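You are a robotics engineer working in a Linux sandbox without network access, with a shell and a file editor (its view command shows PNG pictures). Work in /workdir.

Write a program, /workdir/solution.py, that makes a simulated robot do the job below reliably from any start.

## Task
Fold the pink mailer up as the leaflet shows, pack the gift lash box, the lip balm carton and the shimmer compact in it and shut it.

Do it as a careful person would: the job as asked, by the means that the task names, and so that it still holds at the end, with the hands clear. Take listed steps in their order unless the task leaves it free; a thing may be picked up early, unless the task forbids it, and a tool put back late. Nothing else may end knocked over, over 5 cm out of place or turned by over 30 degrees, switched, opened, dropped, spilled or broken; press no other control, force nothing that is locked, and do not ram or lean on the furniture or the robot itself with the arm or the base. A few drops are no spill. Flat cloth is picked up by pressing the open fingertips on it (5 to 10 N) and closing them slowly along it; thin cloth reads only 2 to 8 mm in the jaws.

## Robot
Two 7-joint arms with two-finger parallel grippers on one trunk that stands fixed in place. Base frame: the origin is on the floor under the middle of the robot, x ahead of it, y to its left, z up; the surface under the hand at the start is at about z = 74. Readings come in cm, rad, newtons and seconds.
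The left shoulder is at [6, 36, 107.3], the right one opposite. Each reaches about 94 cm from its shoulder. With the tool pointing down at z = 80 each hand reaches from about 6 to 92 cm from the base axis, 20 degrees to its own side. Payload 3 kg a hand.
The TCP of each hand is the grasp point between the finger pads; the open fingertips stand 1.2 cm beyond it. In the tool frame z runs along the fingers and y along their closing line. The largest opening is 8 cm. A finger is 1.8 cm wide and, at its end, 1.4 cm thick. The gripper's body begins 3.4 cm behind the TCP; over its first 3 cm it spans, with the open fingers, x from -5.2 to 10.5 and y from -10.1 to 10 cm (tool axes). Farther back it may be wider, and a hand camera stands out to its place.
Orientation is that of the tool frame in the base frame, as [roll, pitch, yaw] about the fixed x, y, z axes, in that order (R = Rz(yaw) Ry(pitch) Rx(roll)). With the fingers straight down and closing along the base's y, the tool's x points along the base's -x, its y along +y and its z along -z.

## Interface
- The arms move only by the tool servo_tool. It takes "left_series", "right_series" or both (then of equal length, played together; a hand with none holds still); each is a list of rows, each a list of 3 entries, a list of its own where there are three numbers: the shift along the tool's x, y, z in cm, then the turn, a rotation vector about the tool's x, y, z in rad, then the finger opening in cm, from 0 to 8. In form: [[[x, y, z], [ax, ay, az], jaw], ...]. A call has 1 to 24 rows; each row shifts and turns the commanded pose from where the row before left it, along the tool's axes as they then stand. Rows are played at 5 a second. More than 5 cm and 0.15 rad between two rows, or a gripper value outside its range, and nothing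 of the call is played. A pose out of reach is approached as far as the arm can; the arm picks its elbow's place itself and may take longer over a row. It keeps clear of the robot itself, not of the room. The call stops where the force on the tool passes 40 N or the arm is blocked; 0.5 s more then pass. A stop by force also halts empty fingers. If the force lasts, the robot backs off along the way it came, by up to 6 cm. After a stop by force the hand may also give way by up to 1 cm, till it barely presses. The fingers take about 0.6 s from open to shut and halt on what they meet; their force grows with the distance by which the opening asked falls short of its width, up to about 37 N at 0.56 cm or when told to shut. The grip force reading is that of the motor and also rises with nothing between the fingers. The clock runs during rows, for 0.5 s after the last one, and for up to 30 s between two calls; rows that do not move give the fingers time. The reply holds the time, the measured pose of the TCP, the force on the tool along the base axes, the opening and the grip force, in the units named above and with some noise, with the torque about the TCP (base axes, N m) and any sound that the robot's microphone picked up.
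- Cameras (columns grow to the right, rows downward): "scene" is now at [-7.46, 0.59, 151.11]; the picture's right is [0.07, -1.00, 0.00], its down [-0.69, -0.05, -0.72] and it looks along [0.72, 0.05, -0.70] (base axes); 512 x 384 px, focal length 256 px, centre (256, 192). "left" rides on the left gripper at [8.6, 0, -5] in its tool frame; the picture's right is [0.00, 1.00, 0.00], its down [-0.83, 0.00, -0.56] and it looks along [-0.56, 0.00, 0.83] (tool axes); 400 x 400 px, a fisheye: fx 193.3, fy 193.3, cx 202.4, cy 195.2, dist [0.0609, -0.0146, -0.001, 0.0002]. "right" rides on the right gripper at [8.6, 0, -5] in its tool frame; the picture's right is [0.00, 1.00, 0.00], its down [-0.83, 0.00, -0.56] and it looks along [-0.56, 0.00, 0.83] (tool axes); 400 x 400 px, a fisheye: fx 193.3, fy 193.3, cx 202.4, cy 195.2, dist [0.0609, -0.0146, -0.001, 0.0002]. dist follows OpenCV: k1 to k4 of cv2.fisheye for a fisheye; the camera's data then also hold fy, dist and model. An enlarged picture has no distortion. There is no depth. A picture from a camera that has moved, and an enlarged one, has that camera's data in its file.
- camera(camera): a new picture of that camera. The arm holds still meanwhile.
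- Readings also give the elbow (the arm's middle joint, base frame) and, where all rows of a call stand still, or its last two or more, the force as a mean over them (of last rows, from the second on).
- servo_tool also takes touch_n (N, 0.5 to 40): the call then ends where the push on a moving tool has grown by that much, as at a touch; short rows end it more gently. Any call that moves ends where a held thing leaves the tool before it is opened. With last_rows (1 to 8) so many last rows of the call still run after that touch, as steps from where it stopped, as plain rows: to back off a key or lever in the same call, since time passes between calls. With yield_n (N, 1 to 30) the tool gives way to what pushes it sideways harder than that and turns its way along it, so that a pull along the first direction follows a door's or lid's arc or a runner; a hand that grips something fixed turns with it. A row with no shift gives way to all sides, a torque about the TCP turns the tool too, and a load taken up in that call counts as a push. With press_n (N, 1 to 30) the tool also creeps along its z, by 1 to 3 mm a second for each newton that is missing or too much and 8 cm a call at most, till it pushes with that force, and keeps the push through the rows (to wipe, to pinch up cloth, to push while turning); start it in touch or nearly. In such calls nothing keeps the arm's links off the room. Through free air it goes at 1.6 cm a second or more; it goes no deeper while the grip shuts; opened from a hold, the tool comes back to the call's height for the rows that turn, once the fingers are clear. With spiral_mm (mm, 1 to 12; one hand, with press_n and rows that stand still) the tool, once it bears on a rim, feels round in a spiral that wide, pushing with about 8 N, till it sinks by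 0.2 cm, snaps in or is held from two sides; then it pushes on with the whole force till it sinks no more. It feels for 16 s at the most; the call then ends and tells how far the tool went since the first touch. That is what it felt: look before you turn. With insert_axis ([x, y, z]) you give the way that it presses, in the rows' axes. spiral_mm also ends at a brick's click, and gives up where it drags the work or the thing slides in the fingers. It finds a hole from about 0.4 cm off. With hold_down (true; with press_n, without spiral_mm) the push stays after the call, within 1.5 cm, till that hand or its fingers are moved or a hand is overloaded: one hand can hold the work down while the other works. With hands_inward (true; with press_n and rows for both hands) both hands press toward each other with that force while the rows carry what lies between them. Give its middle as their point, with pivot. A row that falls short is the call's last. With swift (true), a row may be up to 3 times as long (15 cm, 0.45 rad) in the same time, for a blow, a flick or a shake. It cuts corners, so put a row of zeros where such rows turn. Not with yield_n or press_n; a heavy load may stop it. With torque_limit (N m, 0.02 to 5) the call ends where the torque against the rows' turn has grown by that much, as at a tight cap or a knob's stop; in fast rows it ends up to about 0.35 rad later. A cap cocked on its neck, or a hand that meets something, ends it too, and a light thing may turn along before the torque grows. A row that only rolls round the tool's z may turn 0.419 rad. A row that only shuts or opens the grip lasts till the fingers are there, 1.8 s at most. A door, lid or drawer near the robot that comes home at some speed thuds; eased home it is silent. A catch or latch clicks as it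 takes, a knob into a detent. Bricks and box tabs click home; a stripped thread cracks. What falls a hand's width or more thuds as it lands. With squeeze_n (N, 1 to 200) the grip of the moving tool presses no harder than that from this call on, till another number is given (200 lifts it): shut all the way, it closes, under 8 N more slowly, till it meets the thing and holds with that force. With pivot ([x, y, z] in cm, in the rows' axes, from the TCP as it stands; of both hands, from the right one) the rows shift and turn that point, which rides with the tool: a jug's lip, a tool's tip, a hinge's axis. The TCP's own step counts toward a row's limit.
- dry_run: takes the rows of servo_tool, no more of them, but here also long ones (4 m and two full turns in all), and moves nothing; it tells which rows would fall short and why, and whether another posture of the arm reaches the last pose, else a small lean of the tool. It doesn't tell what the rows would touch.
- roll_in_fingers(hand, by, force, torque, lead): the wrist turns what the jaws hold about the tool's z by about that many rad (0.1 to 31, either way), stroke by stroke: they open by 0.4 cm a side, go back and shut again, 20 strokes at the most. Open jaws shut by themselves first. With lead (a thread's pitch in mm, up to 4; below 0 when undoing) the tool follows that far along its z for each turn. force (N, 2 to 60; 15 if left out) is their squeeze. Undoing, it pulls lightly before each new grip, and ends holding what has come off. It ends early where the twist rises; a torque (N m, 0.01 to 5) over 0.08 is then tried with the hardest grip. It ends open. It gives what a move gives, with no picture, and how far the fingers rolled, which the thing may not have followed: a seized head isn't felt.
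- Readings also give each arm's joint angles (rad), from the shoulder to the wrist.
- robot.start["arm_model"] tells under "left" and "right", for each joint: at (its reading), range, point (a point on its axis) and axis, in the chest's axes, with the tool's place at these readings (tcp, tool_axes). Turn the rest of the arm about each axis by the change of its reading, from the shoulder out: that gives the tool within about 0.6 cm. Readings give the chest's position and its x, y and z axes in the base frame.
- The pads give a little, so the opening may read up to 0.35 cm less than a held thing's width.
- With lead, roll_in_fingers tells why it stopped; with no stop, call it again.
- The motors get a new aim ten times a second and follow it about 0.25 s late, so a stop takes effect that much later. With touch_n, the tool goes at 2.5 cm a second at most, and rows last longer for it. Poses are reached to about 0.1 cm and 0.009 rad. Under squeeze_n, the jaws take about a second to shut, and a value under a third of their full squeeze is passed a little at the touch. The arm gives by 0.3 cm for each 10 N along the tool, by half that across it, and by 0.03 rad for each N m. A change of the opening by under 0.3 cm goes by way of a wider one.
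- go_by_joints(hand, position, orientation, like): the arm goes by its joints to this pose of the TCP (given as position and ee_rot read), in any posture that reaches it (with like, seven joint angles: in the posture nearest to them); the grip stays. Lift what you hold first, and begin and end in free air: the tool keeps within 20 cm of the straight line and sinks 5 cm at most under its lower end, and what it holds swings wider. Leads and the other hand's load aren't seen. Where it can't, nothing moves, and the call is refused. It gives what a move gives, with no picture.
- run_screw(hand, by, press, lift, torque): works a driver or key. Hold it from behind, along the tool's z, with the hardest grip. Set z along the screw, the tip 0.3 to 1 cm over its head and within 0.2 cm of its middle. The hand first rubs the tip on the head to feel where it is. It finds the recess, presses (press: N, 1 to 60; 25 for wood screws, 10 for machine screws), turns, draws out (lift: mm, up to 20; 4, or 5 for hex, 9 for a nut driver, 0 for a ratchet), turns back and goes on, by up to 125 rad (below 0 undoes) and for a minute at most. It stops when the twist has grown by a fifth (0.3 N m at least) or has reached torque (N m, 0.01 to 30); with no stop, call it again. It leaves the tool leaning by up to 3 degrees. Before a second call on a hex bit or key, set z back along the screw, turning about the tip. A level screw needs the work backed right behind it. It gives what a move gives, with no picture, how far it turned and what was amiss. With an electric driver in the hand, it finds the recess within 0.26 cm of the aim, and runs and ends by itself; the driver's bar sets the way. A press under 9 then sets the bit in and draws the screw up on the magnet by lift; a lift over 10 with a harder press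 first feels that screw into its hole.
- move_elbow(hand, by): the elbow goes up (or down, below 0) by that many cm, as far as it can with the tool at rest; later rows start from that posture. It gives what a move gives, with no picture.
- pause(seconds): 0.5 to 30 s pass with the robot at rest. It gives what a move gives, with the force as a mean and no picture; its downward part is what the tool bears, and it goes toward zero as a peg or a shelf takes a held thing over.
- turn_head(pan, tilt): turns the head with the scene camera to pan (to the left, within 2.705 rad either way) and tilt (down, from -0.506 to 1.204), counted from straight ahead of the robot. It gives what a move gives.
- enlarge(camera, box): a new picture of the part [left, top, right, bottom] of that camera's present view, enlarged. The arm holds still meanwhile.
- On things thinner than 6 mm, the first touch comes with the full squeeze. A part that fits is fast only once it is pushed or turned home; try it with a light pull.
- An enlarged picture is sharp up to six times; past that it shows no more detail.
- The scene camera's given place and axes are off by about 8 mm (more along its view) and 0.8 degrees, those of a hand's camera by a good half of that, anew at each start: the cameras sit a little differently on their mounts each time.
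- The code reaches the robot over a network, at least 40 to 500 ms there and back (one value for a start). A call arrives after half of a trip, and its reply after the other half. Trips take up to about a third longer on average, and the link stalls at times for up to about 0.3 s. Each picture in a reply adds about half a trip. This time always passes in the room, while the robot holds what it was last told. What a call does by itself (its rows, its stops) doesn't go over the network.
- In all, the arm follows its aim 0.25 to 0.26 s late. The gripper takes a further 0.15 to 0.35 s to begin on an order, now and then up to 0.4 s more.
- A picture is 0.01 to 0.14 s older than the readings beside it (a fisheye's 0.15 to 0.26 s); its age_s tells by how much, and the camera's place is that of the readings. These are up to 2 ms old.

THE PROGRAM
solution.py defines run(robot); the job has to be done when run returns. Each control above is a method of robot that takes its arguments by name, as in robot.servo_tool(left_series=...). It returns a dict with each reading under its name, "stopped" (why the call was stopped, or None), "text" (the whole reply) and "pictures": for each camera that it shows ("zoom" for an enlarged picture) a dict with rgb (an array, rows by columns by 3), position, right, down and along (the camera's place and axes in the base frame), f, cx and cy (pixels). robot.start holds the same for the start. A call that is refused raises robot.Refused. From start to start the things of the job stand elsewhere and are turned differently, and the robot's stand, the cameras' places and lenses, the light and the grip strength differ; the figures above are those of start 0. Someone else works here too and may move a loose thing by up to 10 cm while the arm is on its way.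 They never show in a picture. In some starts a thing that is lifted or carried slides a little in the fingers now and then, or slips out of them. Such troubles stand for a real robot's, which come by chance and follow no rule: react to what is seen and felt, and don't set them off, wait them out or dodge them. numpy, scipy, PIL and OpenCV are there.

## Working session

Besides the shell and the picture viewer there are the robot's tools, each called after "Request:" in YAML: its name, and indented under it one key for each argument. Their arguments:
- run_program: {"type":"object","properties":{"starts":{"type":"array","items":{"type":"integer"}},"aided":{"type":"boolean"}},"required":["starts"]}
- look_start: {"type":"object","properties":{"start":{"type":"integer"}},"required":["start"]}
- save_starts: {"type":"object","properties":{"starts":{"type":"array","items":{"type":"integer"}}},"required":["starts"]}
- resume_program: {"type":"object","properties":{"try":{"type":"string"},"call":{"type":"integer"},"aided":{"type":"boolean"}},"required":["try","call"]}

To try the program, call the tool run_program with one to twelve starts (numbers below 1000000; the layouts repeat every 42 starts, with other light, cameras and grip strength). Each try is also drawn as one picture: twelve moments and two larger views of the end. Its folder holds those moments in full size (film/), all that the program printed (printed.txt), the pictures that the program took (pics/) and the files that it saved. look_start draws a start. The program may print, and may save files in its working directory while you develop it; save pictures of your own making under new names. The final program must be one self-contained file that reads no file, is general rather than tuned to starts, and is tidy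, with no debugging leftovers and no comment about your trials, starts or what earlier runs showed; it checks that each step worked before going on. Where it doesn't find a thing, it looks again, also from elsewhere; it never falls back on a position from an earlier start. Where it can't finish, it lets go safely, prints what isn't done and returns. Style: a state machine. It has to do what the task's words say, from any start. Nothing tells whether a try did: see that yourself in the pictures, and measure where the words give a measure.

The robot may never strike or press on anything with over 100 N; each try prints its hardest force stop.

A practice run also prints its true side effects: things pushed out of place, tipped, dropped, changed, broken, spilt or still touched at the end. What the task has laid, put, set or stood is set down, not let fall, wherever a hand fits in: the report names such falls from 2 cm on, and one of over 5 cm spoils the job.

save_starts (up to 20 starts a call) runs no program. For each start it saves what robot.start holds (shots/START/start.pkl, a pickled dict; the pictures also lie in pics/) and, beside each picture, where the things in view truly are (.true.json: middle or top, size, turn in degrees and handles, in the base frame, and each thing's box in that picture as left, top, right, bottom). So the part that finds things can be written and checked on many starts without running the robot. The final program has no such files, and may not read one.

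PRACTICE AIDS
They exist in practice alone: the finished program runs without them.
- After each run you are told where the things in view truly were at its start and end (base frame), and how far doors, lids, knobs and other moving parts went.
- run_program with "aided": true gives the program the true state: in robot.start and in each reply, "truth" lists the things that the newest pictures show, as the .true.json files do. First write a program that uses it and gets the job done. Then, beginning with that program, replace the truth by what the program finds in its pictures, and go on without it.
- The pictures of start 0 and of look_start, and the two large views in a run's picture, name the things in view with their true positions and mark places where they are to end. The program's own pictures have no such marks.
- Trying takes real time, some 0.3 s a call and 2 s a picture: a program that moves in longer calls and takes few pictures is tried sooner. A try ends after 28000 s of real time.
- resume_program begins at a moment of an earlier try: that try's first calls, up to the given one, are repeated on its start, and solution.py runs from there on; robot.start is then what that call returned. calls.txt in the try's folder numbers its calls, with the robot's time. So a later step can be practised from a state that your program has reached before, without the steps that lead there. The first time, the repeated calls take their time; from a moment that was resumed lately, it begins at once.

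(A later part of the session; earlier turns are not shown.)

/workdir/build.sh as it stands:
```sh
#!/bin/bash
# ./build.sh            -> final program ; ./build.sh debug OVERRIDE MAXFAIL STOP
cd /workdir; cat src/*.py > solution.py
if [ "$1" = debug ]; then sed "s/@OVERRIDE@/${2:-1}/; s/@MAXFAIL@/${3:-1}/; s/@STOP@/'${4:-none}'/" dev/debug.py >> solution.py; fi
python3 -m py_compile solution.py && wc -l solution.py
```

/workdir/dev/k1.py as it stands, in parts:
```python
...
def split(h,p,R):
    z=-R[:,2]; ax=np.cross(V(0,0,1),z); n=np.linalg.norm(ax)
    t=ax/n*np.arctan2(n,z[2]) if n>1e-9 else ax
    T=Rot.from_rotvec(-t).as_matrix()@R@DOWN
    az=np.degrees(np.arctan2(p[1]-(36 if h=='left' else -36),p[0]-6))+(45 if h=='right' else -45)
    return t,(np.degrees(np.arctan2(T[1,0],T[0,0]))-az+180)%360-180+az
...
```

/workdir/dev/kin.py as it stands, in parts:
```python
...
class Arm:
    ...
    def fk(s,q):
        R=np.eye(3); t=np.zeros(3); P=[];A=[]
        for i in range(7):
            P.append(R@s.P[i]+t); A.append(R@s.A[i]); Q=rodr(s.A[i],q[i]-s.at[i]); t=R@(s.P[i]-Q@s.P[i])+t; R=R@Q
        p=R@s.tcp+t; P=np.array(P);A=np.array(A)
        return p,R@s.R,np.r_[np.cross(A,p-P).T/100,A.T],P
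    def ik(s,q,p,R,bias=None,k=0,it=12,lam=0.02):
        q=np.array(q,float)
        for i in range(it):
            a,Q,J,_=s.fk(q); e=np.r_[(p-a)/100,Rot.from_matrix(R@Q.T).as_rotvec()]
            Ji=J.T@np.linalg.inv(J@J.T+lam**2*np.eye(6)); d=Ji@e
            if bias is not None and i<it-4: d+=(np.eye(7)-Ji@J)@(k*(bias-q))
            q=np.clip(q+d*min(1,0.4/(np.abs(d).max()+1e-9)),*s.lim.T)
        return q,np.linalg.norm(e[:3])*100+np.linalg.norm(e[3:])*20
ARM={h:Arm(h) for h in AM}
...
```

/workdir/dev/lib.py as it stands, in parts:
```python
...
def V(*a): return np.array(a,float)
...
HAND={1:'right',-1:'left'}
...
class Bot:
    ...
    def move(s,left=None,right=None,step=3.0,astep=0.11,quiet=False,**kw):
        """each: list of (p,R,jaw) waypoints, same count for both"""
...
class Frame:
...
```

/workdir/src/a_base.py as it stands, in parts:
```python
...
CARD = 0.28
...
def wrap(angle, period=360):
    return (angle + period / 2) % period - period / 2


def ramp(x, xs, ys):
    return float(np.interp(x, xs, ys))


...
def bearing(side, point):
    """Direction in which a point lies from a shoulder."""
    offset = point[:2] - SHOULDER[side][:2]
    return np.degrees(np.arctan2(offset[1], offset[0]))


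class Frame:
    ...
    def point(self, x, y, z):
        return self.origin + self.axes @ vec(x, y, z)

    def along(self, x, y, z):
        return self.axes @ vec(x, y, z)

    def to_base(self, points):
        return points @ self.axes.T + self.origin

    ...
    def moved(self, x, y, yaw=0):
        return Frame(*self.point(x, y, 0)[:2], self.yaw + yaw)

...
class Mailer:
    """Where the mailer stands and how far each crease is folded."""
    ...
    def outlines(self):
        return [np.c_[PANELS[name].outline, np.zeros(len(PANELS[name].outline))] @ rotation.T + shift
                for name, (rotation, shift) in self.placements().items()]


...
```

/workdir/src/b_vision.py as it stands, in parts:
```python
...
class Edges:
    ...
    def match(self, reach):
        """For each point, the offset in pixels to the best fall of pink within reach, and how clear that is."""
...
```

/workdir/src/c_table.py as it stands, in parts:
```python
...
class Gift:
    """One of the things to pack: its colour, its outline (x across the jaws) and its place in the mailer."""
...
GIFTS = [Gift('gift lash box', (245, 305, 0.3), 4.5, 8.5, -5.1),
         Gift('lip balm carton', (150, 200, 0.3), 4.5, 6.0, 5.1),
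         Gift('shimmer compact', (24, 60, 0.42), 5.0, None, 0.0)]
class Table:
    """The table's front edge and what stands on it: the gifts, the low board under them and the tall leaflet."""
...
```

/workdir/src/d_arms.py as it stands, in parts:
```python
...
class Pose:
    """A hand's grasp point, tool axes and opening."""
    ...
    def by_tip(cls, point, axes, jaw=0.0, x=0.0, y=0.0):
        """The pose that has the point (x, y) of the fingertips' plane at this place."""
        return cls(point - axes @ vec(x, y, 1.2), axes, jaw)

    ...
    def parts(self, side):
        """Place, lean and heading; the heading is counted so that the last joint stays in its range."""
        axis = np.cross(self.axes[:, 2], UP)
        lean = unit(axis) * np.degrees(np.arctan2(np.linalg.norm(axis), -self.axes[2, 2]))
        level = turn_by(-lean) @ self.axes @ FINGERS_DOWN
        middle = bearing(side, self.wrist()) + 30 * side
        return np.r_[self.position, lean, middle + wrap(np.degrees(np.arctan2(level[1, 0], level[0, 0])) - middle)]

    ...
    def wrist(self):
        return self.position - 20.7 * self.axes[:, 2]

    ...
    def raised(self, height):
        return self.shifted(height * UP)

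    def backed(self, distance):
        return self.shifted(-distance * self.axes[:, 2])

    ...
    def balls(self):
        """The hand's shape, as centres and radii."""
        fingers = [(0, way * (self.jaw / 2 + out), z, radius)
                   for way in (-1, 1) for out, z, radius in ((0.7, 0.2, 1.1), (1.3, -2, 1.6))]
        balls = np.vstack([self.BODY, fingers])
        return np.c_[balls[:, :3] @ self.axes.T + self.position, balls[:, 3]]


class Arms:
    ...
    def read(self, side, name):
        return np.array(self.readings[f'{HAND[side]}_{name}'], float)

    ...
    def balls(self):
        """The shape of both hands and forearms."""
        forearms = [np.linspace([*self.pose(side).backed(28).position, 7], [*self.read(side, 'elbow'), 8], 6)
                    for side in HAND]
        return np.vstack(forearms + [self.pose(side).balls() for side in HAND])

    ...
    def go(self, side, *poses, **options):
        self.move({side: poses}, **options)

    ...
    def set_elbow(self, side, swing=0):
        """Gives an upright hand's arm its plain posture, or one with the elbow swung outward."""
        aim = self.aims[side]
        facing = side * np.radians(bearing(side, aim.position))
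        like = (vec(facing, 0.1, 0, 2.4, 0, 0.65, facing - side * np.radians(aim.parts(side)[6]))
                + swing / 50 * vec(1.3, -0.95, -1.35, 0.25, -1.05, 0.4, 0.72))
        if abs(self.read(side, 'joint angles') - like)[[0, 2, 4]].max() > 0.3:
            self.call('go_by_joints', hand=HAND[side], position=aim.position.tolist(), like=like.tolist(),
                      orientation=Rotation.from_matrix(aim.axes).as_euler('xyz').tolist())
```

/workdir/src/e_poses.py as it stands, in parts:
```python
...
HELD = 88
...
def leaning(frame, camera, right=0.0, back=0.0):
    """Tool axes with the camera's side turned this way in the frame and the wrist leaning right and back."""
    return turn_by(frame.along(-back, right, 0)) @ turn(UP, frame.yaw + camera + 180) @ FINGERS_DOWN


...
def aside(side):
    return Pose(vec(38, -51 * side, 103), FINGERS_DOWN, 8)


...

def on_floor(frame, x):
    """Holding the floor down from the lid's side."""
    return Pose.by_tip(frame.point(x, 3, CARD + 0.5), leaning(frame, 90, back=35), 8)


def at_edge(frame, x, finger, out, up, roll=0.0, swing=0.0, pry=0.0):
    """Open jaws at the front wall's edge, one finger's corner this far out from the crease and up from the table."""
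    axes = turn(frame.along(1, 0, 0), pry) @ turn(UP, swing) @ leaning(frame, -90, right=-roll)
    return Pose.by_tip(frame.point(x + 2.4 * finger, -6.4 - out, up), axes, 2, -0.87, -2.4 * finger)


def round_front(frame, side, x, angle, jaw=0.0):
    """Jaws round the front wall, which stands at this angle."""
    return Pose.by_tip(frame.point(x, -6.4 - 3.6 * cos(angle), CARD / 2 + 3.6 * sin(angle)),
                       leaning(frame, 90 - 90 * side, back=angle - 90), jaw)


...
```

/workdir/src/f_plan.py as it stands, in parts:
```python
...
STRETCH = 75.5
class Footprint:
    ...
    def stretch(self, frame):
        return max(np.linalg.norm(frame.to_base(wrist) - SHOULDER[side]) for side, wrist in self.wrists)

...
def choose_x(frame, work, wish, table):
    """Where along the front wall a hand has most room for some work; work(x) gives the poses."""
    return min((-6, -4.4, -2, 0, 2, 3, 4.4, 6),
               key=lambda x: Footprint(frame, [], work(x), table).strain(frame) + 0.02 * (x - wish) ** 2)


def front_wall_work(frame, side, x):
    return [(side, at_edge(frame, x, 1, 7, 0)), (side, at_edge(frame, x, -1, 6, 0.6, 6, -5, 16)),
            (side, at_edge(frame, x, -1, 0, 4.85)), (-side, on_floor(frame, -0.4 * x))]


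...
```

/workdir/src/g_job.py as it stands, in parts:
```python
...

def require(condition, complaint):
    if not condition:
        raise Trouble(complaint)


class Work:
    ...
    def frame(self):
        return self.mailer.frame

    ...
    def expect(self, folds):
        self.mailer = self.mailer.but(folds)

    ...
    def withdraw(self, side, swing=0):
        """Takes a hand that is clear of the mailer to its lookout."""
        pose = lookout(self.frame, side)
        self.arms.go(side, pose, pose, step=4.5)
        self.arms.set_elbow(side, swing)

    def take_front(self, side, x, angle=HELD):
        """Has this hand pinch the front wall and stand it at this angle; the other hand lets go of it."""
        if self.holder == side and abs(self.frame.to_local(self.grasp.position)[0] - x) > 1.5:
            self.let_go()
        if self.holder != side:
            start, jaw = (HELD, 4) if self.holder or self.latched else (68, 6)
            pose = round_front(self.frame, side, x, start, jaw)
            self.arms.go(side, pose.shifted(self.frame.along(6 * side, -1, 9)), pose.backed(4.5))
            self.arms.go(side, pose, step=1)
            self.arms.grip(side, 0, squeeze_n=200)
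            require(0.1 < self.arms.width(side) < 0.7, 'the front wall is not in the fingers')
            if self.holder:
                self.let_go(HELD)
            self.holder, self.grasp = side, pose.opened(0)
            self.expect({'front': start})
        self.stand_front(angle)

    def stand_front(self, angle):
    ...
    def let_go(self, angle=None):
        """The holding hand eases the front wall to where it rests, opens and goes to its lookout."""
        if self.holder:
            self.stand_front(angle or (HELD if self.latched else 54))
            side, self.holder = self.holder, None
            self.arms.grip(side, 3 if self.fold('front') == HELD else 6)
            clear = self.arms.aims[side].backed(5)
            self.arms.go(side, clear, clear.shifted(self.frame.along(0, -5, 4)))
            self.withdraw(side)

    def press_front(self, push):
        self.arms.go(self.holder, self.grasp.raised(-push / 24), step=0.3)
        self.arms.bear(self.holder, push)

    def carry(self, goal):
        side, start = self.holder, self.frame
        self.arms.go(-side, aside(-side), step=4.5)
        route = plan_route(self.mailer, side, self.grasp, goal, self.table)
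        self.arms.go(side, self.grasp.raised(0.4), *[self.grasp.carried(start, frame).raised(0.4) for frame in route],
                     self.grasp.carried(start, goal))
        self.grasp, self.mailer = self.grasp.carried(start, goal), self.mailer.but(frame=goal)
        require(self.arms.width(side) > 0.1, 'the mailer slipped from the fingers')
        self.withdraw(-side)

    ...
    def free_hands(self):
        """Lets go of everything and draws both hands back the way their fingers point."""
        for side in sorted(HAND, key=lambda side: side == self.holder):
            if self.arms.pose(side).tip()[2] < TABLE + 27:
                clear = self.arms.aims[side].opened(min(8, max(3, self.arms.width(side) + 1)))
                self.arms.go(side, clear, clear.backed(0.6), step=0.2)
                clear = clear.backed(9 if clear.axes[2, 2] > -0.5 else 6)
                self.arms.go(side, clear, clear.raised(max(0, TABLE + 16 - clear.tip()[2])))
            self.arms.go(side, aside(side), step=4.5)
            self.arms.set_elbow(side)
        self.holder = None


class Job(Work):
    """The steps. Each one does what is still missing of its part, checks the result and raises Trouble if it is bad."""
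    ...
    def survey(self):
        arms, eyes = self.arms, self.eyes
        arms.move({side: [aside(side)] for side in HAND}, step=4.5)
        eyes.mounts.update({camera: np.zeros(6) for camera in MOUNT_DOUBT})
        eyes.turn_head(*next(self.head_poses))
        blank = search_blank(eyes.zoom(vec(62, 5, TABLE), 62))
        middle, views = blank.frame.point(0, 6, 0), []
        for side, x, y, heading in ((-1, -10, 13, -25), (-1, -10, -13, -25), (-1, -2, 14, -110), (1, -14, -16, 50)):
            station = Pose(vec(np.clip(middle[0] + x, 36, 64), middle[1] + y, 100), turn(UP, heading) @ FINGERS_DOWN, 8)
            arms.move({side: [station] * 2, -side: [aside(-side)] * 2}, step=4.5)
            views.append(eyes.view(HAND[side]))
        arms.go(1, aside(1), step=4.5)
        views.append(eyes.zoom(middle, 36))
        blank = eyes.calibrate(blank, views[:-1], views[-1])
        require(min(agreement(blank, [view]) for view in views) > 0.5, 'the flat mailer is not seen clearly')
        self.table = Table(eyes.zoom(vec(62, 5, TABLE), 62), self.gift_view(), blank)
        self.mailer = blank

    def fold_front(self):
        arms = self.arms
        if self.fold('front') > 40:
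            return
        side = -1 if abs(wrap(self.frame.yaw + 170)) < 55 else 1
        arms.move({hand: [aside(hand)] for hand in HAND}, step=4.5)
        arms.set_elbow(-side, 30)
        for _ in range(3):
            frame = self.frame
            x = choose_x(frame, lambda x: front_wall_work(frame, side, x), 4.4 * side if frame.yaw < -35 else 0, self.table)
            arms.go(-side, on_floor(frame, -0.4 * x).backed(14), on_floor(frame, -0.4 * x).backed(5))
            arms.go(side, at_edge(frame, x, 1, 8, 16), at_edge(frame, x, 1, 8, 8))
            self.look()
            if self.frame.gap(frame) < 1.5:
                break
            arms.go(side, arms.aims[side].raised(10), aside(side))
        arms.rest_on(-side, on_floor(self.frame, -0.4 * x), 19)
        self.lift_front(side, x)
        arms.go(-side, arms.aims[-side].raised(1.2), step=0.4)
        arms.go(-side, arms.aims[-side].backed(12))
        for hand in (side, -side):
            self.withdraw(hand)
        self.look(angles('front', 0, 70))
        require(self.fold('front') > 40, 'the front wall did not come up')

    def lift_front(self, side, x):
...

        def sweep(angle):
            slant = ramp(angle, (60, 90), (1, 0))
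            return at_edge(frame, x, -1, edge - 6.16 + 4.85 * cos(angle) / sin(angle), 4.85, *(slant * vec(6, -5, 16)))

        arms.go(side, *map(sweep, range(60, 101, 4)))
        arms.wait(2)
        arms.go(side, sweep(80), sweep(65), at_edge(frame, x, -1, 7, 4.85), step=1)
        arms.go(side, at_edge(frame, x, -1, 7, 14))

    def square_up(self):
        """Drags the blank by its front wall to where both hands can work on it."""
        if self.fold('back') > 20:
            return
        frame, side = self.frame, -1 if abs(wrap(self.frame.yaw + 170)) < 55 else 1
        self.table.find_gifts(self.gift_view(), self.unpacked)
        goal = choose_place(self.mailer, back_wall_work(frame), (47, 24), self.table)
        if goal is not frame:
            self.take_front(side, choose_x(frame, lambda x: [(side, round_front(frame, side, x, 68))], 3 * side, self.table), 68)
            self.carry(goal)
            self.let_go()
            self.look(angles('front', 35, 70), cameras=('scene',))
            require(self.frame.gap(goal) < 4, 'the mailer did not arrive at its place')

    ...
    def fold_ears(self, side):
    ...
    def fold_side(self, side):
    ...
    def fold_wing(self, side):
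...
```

```bash
cd /workdir && cat > dev/mock.py <<'E'
"""offline smoke test: kinematics only, vision stubbed"""
import sys,glob,json,collections,pickle
K={}; exec(open('dev/lib.py').read(),K); exec('Z=V(0,0,1)\n'+open('dev/kin.py').read(),K); ARM=K['ARM']
for f in sorted(glob.glob('src/*.py')): exec(compile(open(f).read(),f,'exec'))
np.set_printoptions(precision=1,suppress=True,linewidth=200)
def caps(h,q):
    p,R,_,P=ARM[h].fk(q); z=R[:,2]
    L=[(P[3],P[4],6.5),(P[4],P[6]-z*10.7,5.5)]
    return np.vstack([np.c_[np.linspace(a,b,8),np.full(8,r)] for a,b,r in L]+[Pose(p,R,4).balls()])
class Robot:
    class Refused(Exception): pass
    def __init__(s,st):
        s.q={h:np.array(st[h+'_joint angles']) for h in ARM}; s.cmd={h:ARM[h].fk(s.q[h])[:2] for h in ARM}; s.w={h:8 for h in ARM}; s.t=0; s.F={h:np.zeros(3) for h in ARM}; s.rep=collections.OrderedDict(); s.start=s.r(); s.n=0
    def r(s):
        d={'stopped':None,'text':'','time_s':s.t}
        for h in ARM:
            p,R=s.cmd[h]; d.update({h+'_position':p,h+'_ee_rot':Rotation.from_matrix(R).as_euler('xyz'),h+'_width':s.w[h],h+'_contact_force':s.F[h],h+'_joint angles':s.q[h],h+'_elbow':ARM[h].fk(s.q[h])[3][3]})
        return d
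    def servo_tool(s,**k):
        f=sys._getframe(1)
        while f.f_code.co_name in ('go','grip','move','play','call','rest_on','bear'): f=f.f_back
        where=f'{f.f_code.co_name}:{f.f_lineno}'; hs=[h for h in ARM if h+'_series' in k]; s.n+=1
        assert len({len(k[h+'_series']) for h in hs})==1
        for i in range(len(k[hs[0]+'_series'])):
            assert i<24
            for h in hs:
                d,a,j=k[h+'_series'][i]; assert np.linalg.norm(d)<=5 and np.linalg.norm(a)<=.15 and 0<=j<=8,(where,d,a,j)
                p,R=s.cmd[h]; s.cmd[h]=(p+R@d,R@Rotation.from_rotvec(a).as_matrix()); s.w[h]=j if j>0 else (s.job.gw if k.get('squeeze_n')==20 or s.w[h]==s.job.gw else .27)
                s.q[h],e=ARM[h].ik(s.q[h],*s.cmd[h],it=5); q=s.q[h]; l=ARM[h].lim
                m=min((q-l[:,0]).min(),(l[:,1]-q).min())
                if e>.5: s.note(where+h[0]+' err',e,q)
                elif m<.03: s.note(where+h[0]+' lim',-m,q)
            A,B=caps('left',s.q['left']),caps('right',s.q['right']); g=(np.linalg.norm(A[:,None,:3]-B[None,:,:3],axis=2)-A[:,None,3]-B[None,:,3]).min()
            if g<.8: s.note(where+' gap',-g,'')
            s.t+=.2
        s.t+=.8; return s.r()
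    def note(s,k,v,q):
        if k not in s.rep or v>s.rep[k][0]: s.rep[k]=(round(v,1),q)
    def pause(s,seconds): s.t+=seconds; return s.r()
    def go_by_joints(s,hand,position,orientation,like):
        s.q[hand],e=ARM[hand].ik(like,np.array(position),Rotation.from_euler('xyz',orientation).as_matrix(),it=30); s.t+=3; s.gj=getattr(s,'gj',0)+1; return s.r()
def layout(n):
    T={}
    for c in ['scene','left','right']:
        for t in json.load(open(f'shots/{n}/pics/000_{c}.true.json'))['things']: T[t['name']]=t
    return T
def box(t,sx,sy): return Frame(*t['centre'][:2],t['yaw']).to_base(np.array([(x,y,0) for x in np.arange(-sx/2,sx/2+.1,1) for y in np.arange(-sy/2,sy/2+.1,1)]))
def trial(n):
    T=layout(n); R=Robot(pickle.load(open(f'shots/{n}/start.pkl','rb'))); j=Job(R); R.job=j; j.gw=-1; m=T['pink mailer']
    j.mailer=Mailer(Frame(*m['centre'][:2],m['yaw'])); t=Table.__new__(Table); j.table=t; t.edge=min(40,np.vstack(j.mailer.outlines())[:,0].min()-1)
    t.gifts={g:Frame(*T[g.name]['centre'][:2],T[g.name]['yaw']) for g in GIFTS}; t.low=box(T['lip balm carton'],27,15); t.tall=box(dict(centre=[max(80,np.vstack(j.mailer.outlines())[:,0].max()+2)+3,20],yaw=0),6,42)
    t.find_gifts=lambda v,g: g; j.gift_view=lambda:None; j.eyes.zoom=lambda *a:None; j.eyes.view=lambda c:c
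    Gift.find=lambda s,*a: t.gifts[s]; Gift.lies_in=lambda s,f,v: v=='right'
    j.arms.bear=lambda *a:None; j.arms.force=lambda side: j.frame.along(0,-8,20)
    after={}
    def look(*doubts,cameras=()):
        R.t+=3; w=sys._getframe(1).f_code.co_name
        if w=='look_at_ears': w+=sys._getframe(2).f_code.co_name
        for c in doubts:
            for name in c[0]:
                after[name]=after.get(name,0)+1; k=after[name]
                if name=='front': j.expect({name:52})
                if name=='back' and k>1: j.expect({name:90})
                if 'ear' in name and k>(1 if 'front' in name else 2): j.expect({name:86})
                if 'outer' in name: j.expect(c[1])
                if name=='tuck' and k>1: j.expect({name:45})
                if 'wing' in name: j.expect({name:95})
                if name=='lid': j.expect({name:92})
    j.look=look; places=[]
    j.arms.move({side:[aside(side)] for side in HAND},step=4.5)
    def pack(g): j.gw=g.width; j.pack(g); j.gw=-1
    for f in (j.fold_front,j.fold_back,lambda:j.fold_ears(-1),lambda:j.fold_ears(1),lambda:j.fold_side(1),lambda:j.fold_side(-1),*[lambda g=g:pack(g) for g in GIFTS],j.fold_tuck,lambda:j.fold_wing(1),lambda:j.fold_wing(-1),j.shut,j.free_hands):
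        f(); p=f'({j.frame.x:.0f},{j.frame.y:.0f},{j.frame.yaw:.0f})'
        if p not in places[-1:]: places.append(p)
    print(n,*places,f't{R.t:.0f} n{R.n} gj{R.gj}')
    for k,(v,q) in R.rep.items(): print('     ',k,v,q)
for n in map(int,sys.argv[1:]): trial(n)
E
(python3 dev/mock.py 1 0 13 > /tmp/a.txt 2>&1 &) ; python3 dev/mock.py 12 17 11 2>&1; sleep 5; cat /tmp/a.txt
```

```text
12 (53,27,-149) (46,24,-90) (52,22,-90) (52,24,-90) (52,15,-90) t886 n290 gj12
      take_front:55l lim -0.0 [-0.1  0.2  0.1  2.6  1.1  0.3 -3.6]
      take_front:56l err 2.5 [-0.3  0.4  0.4  2.5  1.2  0.2 -3.6]
      take_front:57l err 2.0 [-0.4  0.4  0.4  2.5  1.2  0.2 -3.6]
      carry:92l err 7.7 [-0.6  0.6  1.   3.   0.7 -0.6 -2.3]
      carry:92l lim -0.0 [-1.   0.6  1.1  2.7  1.2 -0.2 -3.6]
      stand_front:70l err 21.0 [ 0.3  0.6  0.3  3.   0.5 -0.6 -1.4]
      let_go:79l err 20.0 [ 0.5  0.6  0.1  3.   0.4 -0.6 -1.3]
      let_go:81l err 20.3 [ 1.1 -0.  -0.   3.   0.9 -0.6 -1.3]
      withdraw:45l err 26.7 [ 1.1 -0.3 -0.1  3.   1.1 -0.6 -1.6]
      withdraw:45l lim -0.0 [ 1.5 -0.4 -1.5  2.6  2.3 -0.6 -3.3]
      latch:359 gap -0.4 
      take_front:55 gap -0.3 
      take_front:56 gap -0.0 
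      take_front:57 gap -0.0 
      stand_front:70 gap 0.0 
      let_go:79 gap 0.0 
      let_go:81 gap -0.3 
17 (41,29,-74) (46,24,-90) (52,23,-90) (52,24,-90) (52,15,-90) t876 n291 gj9
      latch:359 gap -0.4 
      take_front:55 gap -0.3 
      take_front:56 gap -0.0 
      take_front:57 gap -0.0 
      stand_front:70 gap 0.0 
      let_go:79 gap 0.0 
      let_go:81 gap -0.3 
11 (64,21,-61) (49,24,-90) (52,15,-90) t866 n288 gj9
      latch:359 gap -0.4 
      pack:404r lim -0.0 [ 2.9 -0.5 -2.3  2.2 -0.6  0.7  1. ]
      pack:404r err 16.6 [ 2.9 -1.2 -1.9  1.6 -1.2  1.5  1.4]
      pack:406r err 14.7 [ 2.9 -1.5 -1.8  1.6 -1.5  1.6  1.5]
      pack:407r err 14.5 [ 2.9 -1.7 -1.6  1.6 -1.7  1.5  1.5]
      pack:408r err 13.9 [ 2.9 -1.7 -1.6  1.6 -1.7  1.6  1.5]
      pack:410r err 7.2 [ 2.9 -1.6 -1.5  1.7 -1.6  1.6  1.5]
      pack:410r lim -0.0 [ 2.9 -1.6 -1.5  1.7 -1.6  1.6  1.5]
      pack:398r lim -0.0 [ 1.3 -1.7 -1.2  2.6 -1.3  1.9  0.9]
      pick_up:428r lim -0.0 [ 2.7 -1.7 -1.6  1.1 -1.8  1.3  0.4]
      pick_up:429r lim -0.0 [ 2.7 -1.7 -1.6  1.  -1.8  1.3  0.4]
      pick_up:429r err 0.6 [ 2.7 -1.7 -1.6  1.  -1.7  1.3  0.4]
      pick_up:430r lim -0.0 [ 2.7 -1.7 -1.6  1.  -1.7  1.3  0.4]
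      take_front:55 gap -0.3 
      take_front:56 gap -0.0 
      take_front:57 gap -0.0 
      stand_front:70 gap 0.0 
      let_go:79 gap 0.0 
      let_go:81 gap -0.3 
1 (56,10,-86) (49,24,-90) (52,15,-90) t865 n287 gj10
      lift_front:191 gap 0.3 
      lift_front:199 gap -0.0 
      lift_front:206 gap 0.8 
      lift_front:208 gap 0.9 
      latch:359 gap -0.4 
      pack:404r lim -0.0 [ 2.9 -0.4 -2.4  2.3 -0.5  0.6  0.9]
      pack:404r err 16.6 [ 2.9 -1.2 -1.9  1.6 -1.2  1.5  1.4]
      pack:406r err 14.7 [ 2.9 -1.5 -1.8  1.6 -1.5  1.6  1.5]
      pack:407r err 14.5 [ 2.9 -1.7 -1.6  1.6 -1.7  1.5  1.5]
      pack:408r err 13.9 [ 2.9 -1.7 -1.6  1.6 -1.7  1.6  1.5]
      pack:410r err 7.2 [ 2.9 -1.6 -1.5  1.7 -1.6  1.6  1.5]
      pack:410r lim -0.0 [ 2.9 -1.6 -1.5  1.7 -1.6  1.6  1.5]
      pack:398r lim -0.0 [ 1.3 -1.7 -1.2  2.6 -1.3  1.9  0.9]
      pick_up:418r lim -0.0 [ 1.2 -1.7 -1.1  2.6 -1.2  1.9  0.6]
      take_front:55 gap -0.3 
      take_front:56 gap -0.0 
      take_front:57 gap -0.0 
      stand_front:70 gap 0.0 
      let_go:79 gap 0.0 
      let_go:81 gap -0.3 
0 (69,25,-5) (49,24,-90) (52,26,-90) (52,15,-90) t883 n290 gj11
      latch:359 gap -0.4 
      take_front:55 gap -0.3 
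      take_front:56 gap -0.0 
      take_front:57 gap -0.0 
      stand_front:70 gap 0.0 
      let_go:79 gap 0.0 
      let_go:81 gap -0.3 
13 (53,20,20) (46,25,-90) (52,26,-90) (52,33,-90) (52,15,-90) t921 n297 gj11
      fold_side:335r err 26.4 [ 2.2  1.7 -1.5  1.9  2.9  1.  -3.6]
      fold_side:335r lim -0.0 [ 1.8  1.1 -1.   2.   2.9  1.2 -3.5]
      latch:359 gap -0.4 
      pick_up:428r lim -0.0 [ 2.9 -0.8 -2.4  2.1 -0.9  0.7 -0.7]
      pick_up:429r lim -0.0 [ 2.9 -0.8 -2.4  2.1 -0.9  0.7 -0.7]
      pick_up:430r lim -0.0 [ 2.9 -0.8 -2.4  2.1 -0.9  0.7 -0.7]
      pack:404r lim -0.0 [ 2.8 -0.5 -2.4  2.2 -0.6  0.6  0.1]
      pack:404r err 16.6 [ 2.9 -1.2 -1.9  1.6 -1.2  1.5  1.4]
      pack:406r err 14.7 [ 2.9 -1.5 -1.8  1.6 -1.5  1.6  1.5]
      pack:407r err 14.5 [ 2.9 -1.7 -1.6  1.6 -1.7  1.5  1.5]
      pack:408r err 13.9 [ 2.9 -1.7 -1.6  1.6 -1.7  1.6  1.5]
      pack:410r err 7.2 [ 2.9 -1.6 -1.5  1.7 -1.6  1.6  1.5]
      pack:410r lim -0.0 [ 2.9 -1.6 -1.5  1.7 -1.6  1.6  1.5]
      pack:398r lim -0.0 [ 1.3 -1.7 -1.2  2.6 -1.3  1.9  0.9]
      take_front:55 gap -0.3 
      take_front:56 gap -0.0 
      take_front:57 gap -0.0 
      stand_front:70 gap 0.0 
      let_go:79 gap 0.0 
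      let_go:81 gap -0.3 
```

```bash
cd /workdir && python3 - <<'E'
s=open('dev/mock.py').read()
s=s.replace("        s.t+=.8; return s.r()","        if os.environ.get('Q') and re.match(os.environ['Q'],where): print(where,*[(h[0],s.q[h]) for h in hs])\n        s.t+=.8; return s.r()").replace("import sys,","import os,sys,")
s=s.replace("if g<.8:","if g<-.5:")
open('dev/mock.py','w').write(s)
E
Q='fold_side|latch:359' python3 dev/mock.py 13 2>&1 | head -24 | cut -c1-200 & Q='pack|pick' python3 dev/mock.py 1 2>&1 | head -22 | cut -c1-200 > /tmp/a.txt; wait; cat /tmp/a.txt
```

```text
fold_side:328 ('l', array([-0.3,  0. ,  0.2,  2.8, -0. ,  0.3, -1.6])) ('r', array([0.4, 0.7, 0.2, 2.1, 1.9, 0.7, 0.4]))
fold_side:330 ('r', array([0.5, 0.7, 0.3, 2. , 1.9, 0.6, 0.5]))
fold_side:331 ('l', array([-0.2,  0.3,  0.1,  2.7, -0.2,  0.1, -1.5]))
fold_side:335 ('r', array([ 0.7,  0.7,  0.1,  1.9,  2.5,  0.9, -1.1]))
fold_side:335 ('r', array([ 1.2,  0.7, -0.4,  1.9,  2.6,  1. , -3.4]))
fold_side:335 ('r', array([ 2.2,  1.7, -1.4,  2. ,  2.9,  1.1, -3.6]))
fold_side:335 ('r', array([ 1.7,  1. , -0.9,  2. ,  2.8,  1.2, -3.3]))
fold_side:335 ('r', array([ 1.1,  0.7, -0.3,  2. ,  2.5,  1. , -1. ]))
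fold_side:335 ('r', array([ 0.8,  0.6, -0.2,  2.1,  2.2,  1.1,  0.4]))
fold_side:336 ('r', array([ 1.3,  0.8, -0.5,  1.7,  1.3,  0.6, -0. ]))
fold_side:336 ('r', array([ 1.4,  1.1, -0.7,  1.3,  0.8,  0.9,  0.5]))
fold_side:336 ('r', array([ 1.4,  1.1, -0.7,  1.3,  0.8,  0.9,  0.5]))
latch:359 ('r', array([ 1.4,  1.2, -0.7,  1.2,  0.8,  1. ,  0.6]))
fold_side:328 ('l', array([-0.3,  0.6, -0.1,  2.2,  1. ,  1.2,  0.3])) ('r', array([ 0.7,  0.5,  0.2,  2.1, -0.2,  0.6, -0.6]))
fold_side:330 ('l', array([-0.2,  0.6, -0.1,  2.3,  1.1,  1.1,  0.3]))
fold_side:331 ('r', array([ 0.7,  0.6,  0.1,  2. , -0.2,  0.5, -0.6]))
fold_side:335 ('l', array([-0.3,  0.5, -0. ,  2.3,  1.2,  1.4,  0.3]))
fold_side:335 ('l', array([-0.4,  0.5, -0.1,  2.3,  1.1,  1.4,  0.3]))
fold_side:336 ('l', array([-0. ,  0.2,  0.1,  2.5,  1. ,  0.6, -0.8]))
fold_side:336 ('l', array([ 0.4,  0.4, -0.1,  2.5,  0.5,  0.3, -0.2]))
fold_side:336 ('l', array([ 0.4,  0.4, -0.1,  2.5,  0.4,  0.3, -0.1]))
latch:359 ('l', array([ 0.5,  0.4, -0.2,  2.5,  0.3,  0.3, -0. ]))
13 (53,20,20) (46,25,-90) (52,26,-90) (52,33,-90) (52,15,-90) t921 n297 gj11
      fold_side:335r err 26.4 [ 2.2  1.7 -1.5  1.9  2.9  1.  -3.6]
pack:396 ('l', array([-0.1, -0.1,  0. ,  2.7, -0. ,  0.6, -0.6]))
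pack:398 ('r', array([ 0. , -0.6, -0.5,  2.7, -0.3,  1. , -0.2]))
pick_up:418 ('r', array([ 0.4,  0.5, -0.3,  1.8,  0.2,  0.8, -1.4]))
pick_up:420 ('r', array([ 0.4,  0.7, -0.2,  1.8,  0.2,  0.7, -1.4]))
pick_up:428 ('r', array([ 0.4,  0.7, -0.2,  1.8,  0.3,  0.6, -1.4]))
pick_up:429 ('r', array([ 0.4,  0.8, -0.2,  1.8,  0.3,  0.6, -1.4]))
pick_up:430 ('r', array([ 0.4,  0.8, -0.2,  1.8,  0.3,  0.6, -1.4]))
pack:404 ('r', array([ 1.1,  0.6, -0.3,  1.9,  0.5,  0.6,  0.4]))
pack:404 ('r', array([ 1.1,  0.9, -0.2,  1.6,  0.6,  0.6,  0.5]))
pack:406 ('r', array([ 1.1,  0.9, -0.2,  1.5,  0.6,  0.6,  0.5]))
pack:407 ('r', array([ 1.1,  0.9, -0.2,  1.5,  0.6,  0.6,  0.5]))
pack:408 ('r', array([ 1.2,  0.7, -0.4,  1.6,  0.3,  0.9,  0.6]))
pack:410 ('r', array([ 1.1,  0.3, -0.6,  2.3,  0.3,  0.6,  0.3]))
pack:396 ('l', array([-0.1, -0.1,  0. ,  2.7, -0. ,  0.6, -0.6]))
pack:398 ('r', array([ 0.4, -0.8, -0.8,  2.7, -0.6,  1.2,  0.1]))
pick_up:418 ('r', array([ 2.4, -0.6, -2.1,  2.1, -0.7,  0.8, -0.8]))
pick_up:420 ('r', array([ 2.5, -0.7, -2.3,  2.1, -0.8,  0.7, -0.7]))
pick_up:428 ('r', array([ 2.6, -0.8, -2.4,  2.1, -0.9,  0.7, -0.7]))
pick_up:429 ('r', array([ 2.6, -0.8, -2.4,  2.1, -0.9,  0.6, -0.6]))
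pick_up:430 ('r', array([ 2.6, -0.8, -2.4,  2.1, -0.9,  0.6, -0.6]))
pack:404 ('r', array([ 2.9, -1.1, -2. ,  1.7, -1.1,  1.3,  1.4]))
pack:404 ('r', array([ 2.9, -1.4, -1.8,  1.6, -1.5,  1.5,  1.5]))
```

```bash
cd /workdir && python3 - <<'E'
p='src/d_arms.py'; s=open(p).read()
s=s.replace("middle = bearing(side, self.wrist()) + 30 * side","middle = bearing(side, self.wrist()) + side * ramp(np.linalg.norm(lean), (40, 55), (30, 0))")
s=s.replace("[[0, 2, 4]].max() > 0.3","[[0, 2, 4]].max() > 0.27")
open(p,'w').write(s)
p='src/g_job.py'; s=open(p).read()
s=s.replace('''    def take_front(self''','''    def step_aside(self, side, swing=0):
        self.arms.go(side, aside(side), step=4.5)
        self.arms.set_elbow(side, swing)

    def take_front(self''')
s=s.replace("        self.arms.go(-side, aside(-side), step=4.5)\n        route","        self.step_aside(-side)\n        route")
s=s.replace("            self.arms.go(side, aside(side), step=4.5)\n            self.arms.set_elbow(side)\n","            self.step_aside(side)\n")
s=s.replace('''        arms.move({hand: [aside(hand)] for hand in HAND}, step=4.5)
        arms.set_elbow(-side, 30)
''','''        self.step_aside(side)
        self.step_aside(-side, 30)
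''')
s=s.replace("        arms.go(1, aside(1), step=4.5)\n        if not self.table","        self.step_aside(1)\n        if not self.table")
s=s.replace('''            self.take_front(side, choose_x(frame, lambda x: [(side, round_front(frame, side, x, 68))], 3 * side, self.table), 68)
            self.carry(goal)
            self.let_go()
''','''            x = choose_x(frame, lambda x: [(side, round_front(frame, side, x, 68))], 3 * side, self.table)
            self.arms.set_elbow(side, 0 if side > 0 else 50)
            self.take_front(side, x, 68 if side > 0 else HELD)
            self.carry(goal)
            self.let_go()
''')
s=s.replace("self.stand_front(angle or (HELD if self.latched else 54))","self.stand_front(angle or (HELD if self.latched or self.holder < 0 else 54))")
s=s.replace("        arms.move({side: [aside(side)] for side in HAND}, step=4.5)\n        eyes.mounts","        arms.move({side: [aside(side)] for side in HAND}, step=4.5)\n        for side in HAND:\n            arms.set_elbow(side)\n        eyes.mounts")
open(p,'w').write(s)
E
(python3 dev/mock.py 1 13 7 9 22 26 > /tmp/a.txt 2>&1 &) ; python3 dev/mock.py 12 16 4 23 25 20 2>&1; sleep 8; cat /tmp/a.txt
```

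```text
12 (53,27,-149) (46,24,-90) (52,22,-90) (52,24,-90) (52,15,-90) t911 n291 gj20
16 (40,17,-67) (46,24,-90) (52,22,-90) (52,25,-90) (52,15,-90) t896 n291 gj16
4 (49,5,-26) (46,24,-90) (52,22,-90) t886 n286 gj16
      pick_up:425r lim -0.0 [-0.1 -0.6  0.3  3.   0.2  0.7 -0.3]
      pick_up:427r lim -0.0 [ 0.1 -0.3  0.4  3.   0.3  0.4 -0.2]
      pack:411r lim -0.0 [-0.2 -0.1  0.7  3.   0.2  0.2 -0.1]
23 (64,1,-25) (48,24,-90) (52,22,-90) t876 n286 gj14
      fold_front:165l err 0.5 [ 1.4  0.2 -1.3  2.3  0.6  1.  -1.4]
25 (62,16,17) (47,24,-90) (52,22,-90) (52,26,-90) (52,15,-90) t905 n292 gj17
20 (59,1,-4) (47,24,-90) (52,22,-90) t876 n287 gj14
1 (56,10,-86) (49,24,-90) (52,15,-90) t875 n288 gj13
      lift_front:211 gap 0.8 
      lift_front:213 gap 0.9 
13 (53,20,20) (46,25,-90) (52,26,-90) (52,33,-90) (52,15,-90) t918 n294 gj18
7 (52,6,-105) (47,24,-90) (52,22,-90) t874 n287 gj13
      fold_front:166 gap 2.7 
      fold_front:171 gap 3.3 
      lift_front:186 gap 2.5 
      lift_front:187 gap 1.2 
      lift_front:189 gap 0.9 
      lift_front:196 gap 3.2 
      lift_front:204 gap 2.8 
      lift_front:211 gap 4.8 
      lift_front:213 gap 4.7 
      lift_front:214 gap 3.5 
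      fold_front:173 gap 3.2 
      fold_front:174 gap 2.7 
9 (59,-0,-11) (47,24,-90) (52,22,-90) t876 n287 gj14
22 (59,16,-46) (47,24,-90) (52,22,-90) t870 n286 gj12
26 (55,11,28) (47,24,-90) (52,22,-90) (52,28,-90) (52,15,-90) t898 n292 gj15
```

```bash
cd /workdir && python3 - <<'E'
s=open('dev/mock.py').read()
s=s.replace("def trial(n):\n    T=layout(n);","def trial(n):\n    syn=n if ',' in n else None; n=2 if syn else int(n); T=layout(n)\n    if syn:\n        x,y,a=map(float,syn.split(',')); T['pink mailer'].update(centre=[x,y,74],yaw=a)\n        for g in GIFTS: T[g.name]['centre'][1]-=20\n    0;")
s=s.replace("        f(); p=","        if syn and f==j.fold_back: j.square_up(); break\n        f(); p=").replace("map(int,sys.argv[1:])","sys.argv[1:]").replace("print(n,*places","print(syn or n,*places")
s=s.replace("    for k,(v,q) in R.rep.items(): print('     ',k,v,q)","    for k,(v,q) in sorted(R.rep.items(),key=lambda kv:-kv[1][0])[:3]: print('     ',k,v,q)")
open('dev/mock.py','w').write(s)
p='src/g_job.py'; s=open(p).read()
s=s.replace("        side = -1 if abs(wrap(self.frame.yaw + 170)) < 55 else 1\n","        side = -1 if abs(wrap(self.frame.yaw + 170)) < 76 else 1\n")
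s=s.replace("4.4 * side if frame.yaw < -35 else 0","4.4 * side if abs(wrap(frame.yaw + 90)) < 55 else 0")
open(p,'w').write(s)
E
(python3 dev/mock.py 52,6,-105 54,25,-91 50,10,-93 50,10,-96 45,26,-97 56,26,-100 60,5,-110 44,20,-120 > /tmp/a.txt 2>&1 &) ; python3 dev/mock.py 55,5,-130 60,25,-135 50,15,-170 43,26,-84 41,29,-74 49,9,-86 55,8,-87 62,20,45 2>&1; sleep 5; cat /tmp/a.txt
```

```text
55,5,-130 (55,5,-130) t113 n31 gj8
60,25,-135 (60,25,-135) t110 n31 gj7
      fold_front:165r err 0.6 [ 0.6  1.4 -0.3  0.4  0.9  1.6 -1.9]
50,15,-170 (50,15,-170) t111 n31 gj7
      fold_front:171r err 15.1 [ 2.9 -1.1 -2.3  2.  -0.5  0.2 -1. ]
      fold_front:165r err 10.4 [ 2.9 -0.9 -2.3  2.1 -0.2  0.2 -1.1]
      fold_front:173r err 3.9 [ 2.9 -1.3 -2.2  1.9 -1.   0.3 -0.6]
43,26,-84 (43,26,-84) t99 n33 gj3
41,29,-74 (41,29,-74) t98 n32 gj3
49,9,-86 (49,9,-86) t98 n32 gj3
      lift_front:211 gap 1.5 
      lift_front:213 gap 1.3 
55,8,-87 (55,8,-87) t101 n32 gj4
62,20,45 (62,20,45) t103 n33 gj3
52,6,-105 (52,6,-105) t101 n31 gj5
54,25,-91 (54,25,-91) t99 n33 gj3
      lift_front:214 gap 8.6 
      fold_front:173 gap 8.4 
      fold_front:174 gap 8.1 
50,10,-93 (50,10,-93) t98 n32 gj3
      lift_front:211 gap 3.2 
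      lift_front:213 gap 3.0 
      lift_front:214 gap 1.9 
50,10,-96 (50,10,-96) t99 n32 gj4
45,26,-97 (45,26,-97) t97 n32 gj4
      fold_front:166l err 14.3 [-0.1 -0.5  0.3  3.   0.4  0.4 -0.2]
      lift_front:186l err 10.0 [-0.1 -0.1  0.4  3.   0.4  0.1 -0.3]
      lift_front:204l err 9.0 [-0.6  0.3  0.6  3.   0.  -0.5 -0.3]
56,26,-100 (56,26,-100) t96 n31 gj4
      take_front:59r err 43.5 [ 0.9  1.7 -0.   0.1 -0.3  2.6 -0.3]
      withdraw:45r err 43.3 [ 0.8  1.7  0.1  0.1 -0.1  2.8  0.1]
      let_go:85r err 40.6 [ 1.2  1.7 -0.1  0.1 -0.7  2.4 -0.8]
60,5,-110 (60,5,-110) t101 n31 gj5
      fold_front:165r err 1.9 [ 0.4  1.4 -0.3  0.3  0.7  1.9 -2.4]
      fold_front:174r err 0.7 [ 0.5  1.3 -0.3  0.5  0.7  1.8 -2.4]
44,20,-120 (44,20,-120) t111 n31 gj8
      fold_front:166l err 6.6 [ 0.  -0.3  0.3  3.   0.2  0.4 -0.5]
      lift_front:186l err 4.1 [-0.1 -0.   0.3  3.   0.1  0.1 -0.4]
      lift_front:214l err 1.8 [-0.7 -0.1  1.1  3.   0.6  0.2 -0.7]
```

```bash
cd /workdir && python3 - <<'E'
p='src/e_poses.py'; s=open(p).read()
old=s[s.index("def on_floor(frame, x):"):s.index("def at_edge(")]
s=s.replace(old,'''def on_floor(frame, side, x):
    """This hand holding the floor down, its wrist leaning toward the lid and toward its own side."""
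    swing = -side * np.clip(60 + side * wrap(frame.yaw + 90), 0, 40)
    return Pose.by_tip(frame.point(x, 3 - abs(swing) / 50, CARD + 0.5), leaning(frame.moved(0, 0, swing), 90, back=35), 8)


''')
open(p,'w').write(s)
p='src/f_plan.py'; s=open(p).read()
s=s.replace("on_floor(frame, -0.4 * x)","on_floor(frame, -side, -0.4 * x)")
open(p,'w').write(s)
p='src/g_job.py'; s=open(p).read()
s=s.replace("        side = -1 if abs(wrap(self.frame.yaw + 170)) < 76 else 1\n","        side = front_hand(self.frame)\n")
s=s.replace('''            arms.go(-side, on_floor(frame, -0.4 * x).backed(14), on_floor(frame, -0.4 * x).backed(5))
            arms.go(side, at_edge(frame, x, 1, 8, 16), at_edge(frame, x, 1, 8, 8))
''','''            arms.go(-side, *[on_floor(frame, -side, -0.4 * x).backed(distance) for distance in (12, 4)])
            arms.go(side, at_edge(frame, x + 8 * side, 1, 9, 12), at_edge(frame, x, 1, 8, 6))
''')
s=s.replace("            arms.go(side, arms.aims[side].raised(10), aside(side))\n","            self.withdraw(side)\n")
s=s.replace("on_floor(self.frame, -0.4 * x), 19)","on_floor(self.frame, -side, -0.4 * x), 19)")
s=s.replace('''        arms.go(-side, arms.aims[-side].raised(1.2), step=0.4)
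        arms.go(-side, arms.aims[-side].backed(12))
        for hand in (side, -side):
            self.withdraw(hand)
''','''        self.withdraw(side)
        arms.go(-side, arms.aims[-side].raised(1.2), step=0.4)
        arms.go(-side, arms.aims[-side].backed(10))
        self.withdraw(-side)
''')
s=s.replace("        arms.go(side, at_edge(frame, x, -1, 7, 14))\n","        arms.go(side, at_edge(frame, x + 8 * side, -1, 9, 10))\n")
s=s.replace("        frame, side = self.frame, -1 if abs(wrap(self.frame.yaw + 170)) < 55 else 1\n","        frame = self.frame\n        side = 1 if round_front(frame, 1, 6, 68).stretch(1) < STRETCH + 1 or frame.yaw > -60 else -1\n")
s=s.replace("def require(","def front_hand(frame):\n    return -1 if abs(wrap(frame.yaw + 175)) < 60 else 1\n\n\ndef require(")
open(p,'w').write(s)
s=open('dev/mock.py').read()
s=s.replace("for n in sys.argv[1:]: trial(n)","""if sys.argv[1]=='grid':
    side=int(sys.argv[2]); front_hand=lambda f:side; Job.square_up=lambda s:None; QUIET=1
    for yaw in ((-135,-120,-105,-92,-75,-45,0,30) if side>0 else (-165,-150,-135,-120,-105,-95)):
        print(side,yaw,*[f'{x},{y}:{trial(f"{x},{y},{yaw}")}' for x in (43,52,62) for y in (3,15,27)],flush=True)
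else:
    for n in sys.argv[1:]: trial(n)""")
s=s.replace("    print(syn or n,*places","    if 'QUIET' in globals(): return ''.join(f\"{w[0]}{max([v for k,(v,q) in R.rep.items() if w in k]):.0f}\" for w in ('err','gap') if any(w in k for k in R.rep)) or 'ok'\n    print(syn or n,*places")
open('dev/mock.py','w').write(s)
E
(python3 dev/mock.py grid 1 > /tmp/g1.txt 2>&1 &) ; (python3 dev/mock.py grid -1 > /tmp/g2.txt 2>&1 &); ./build.sh debug 1 1
```

```text
1690 solution.py
```

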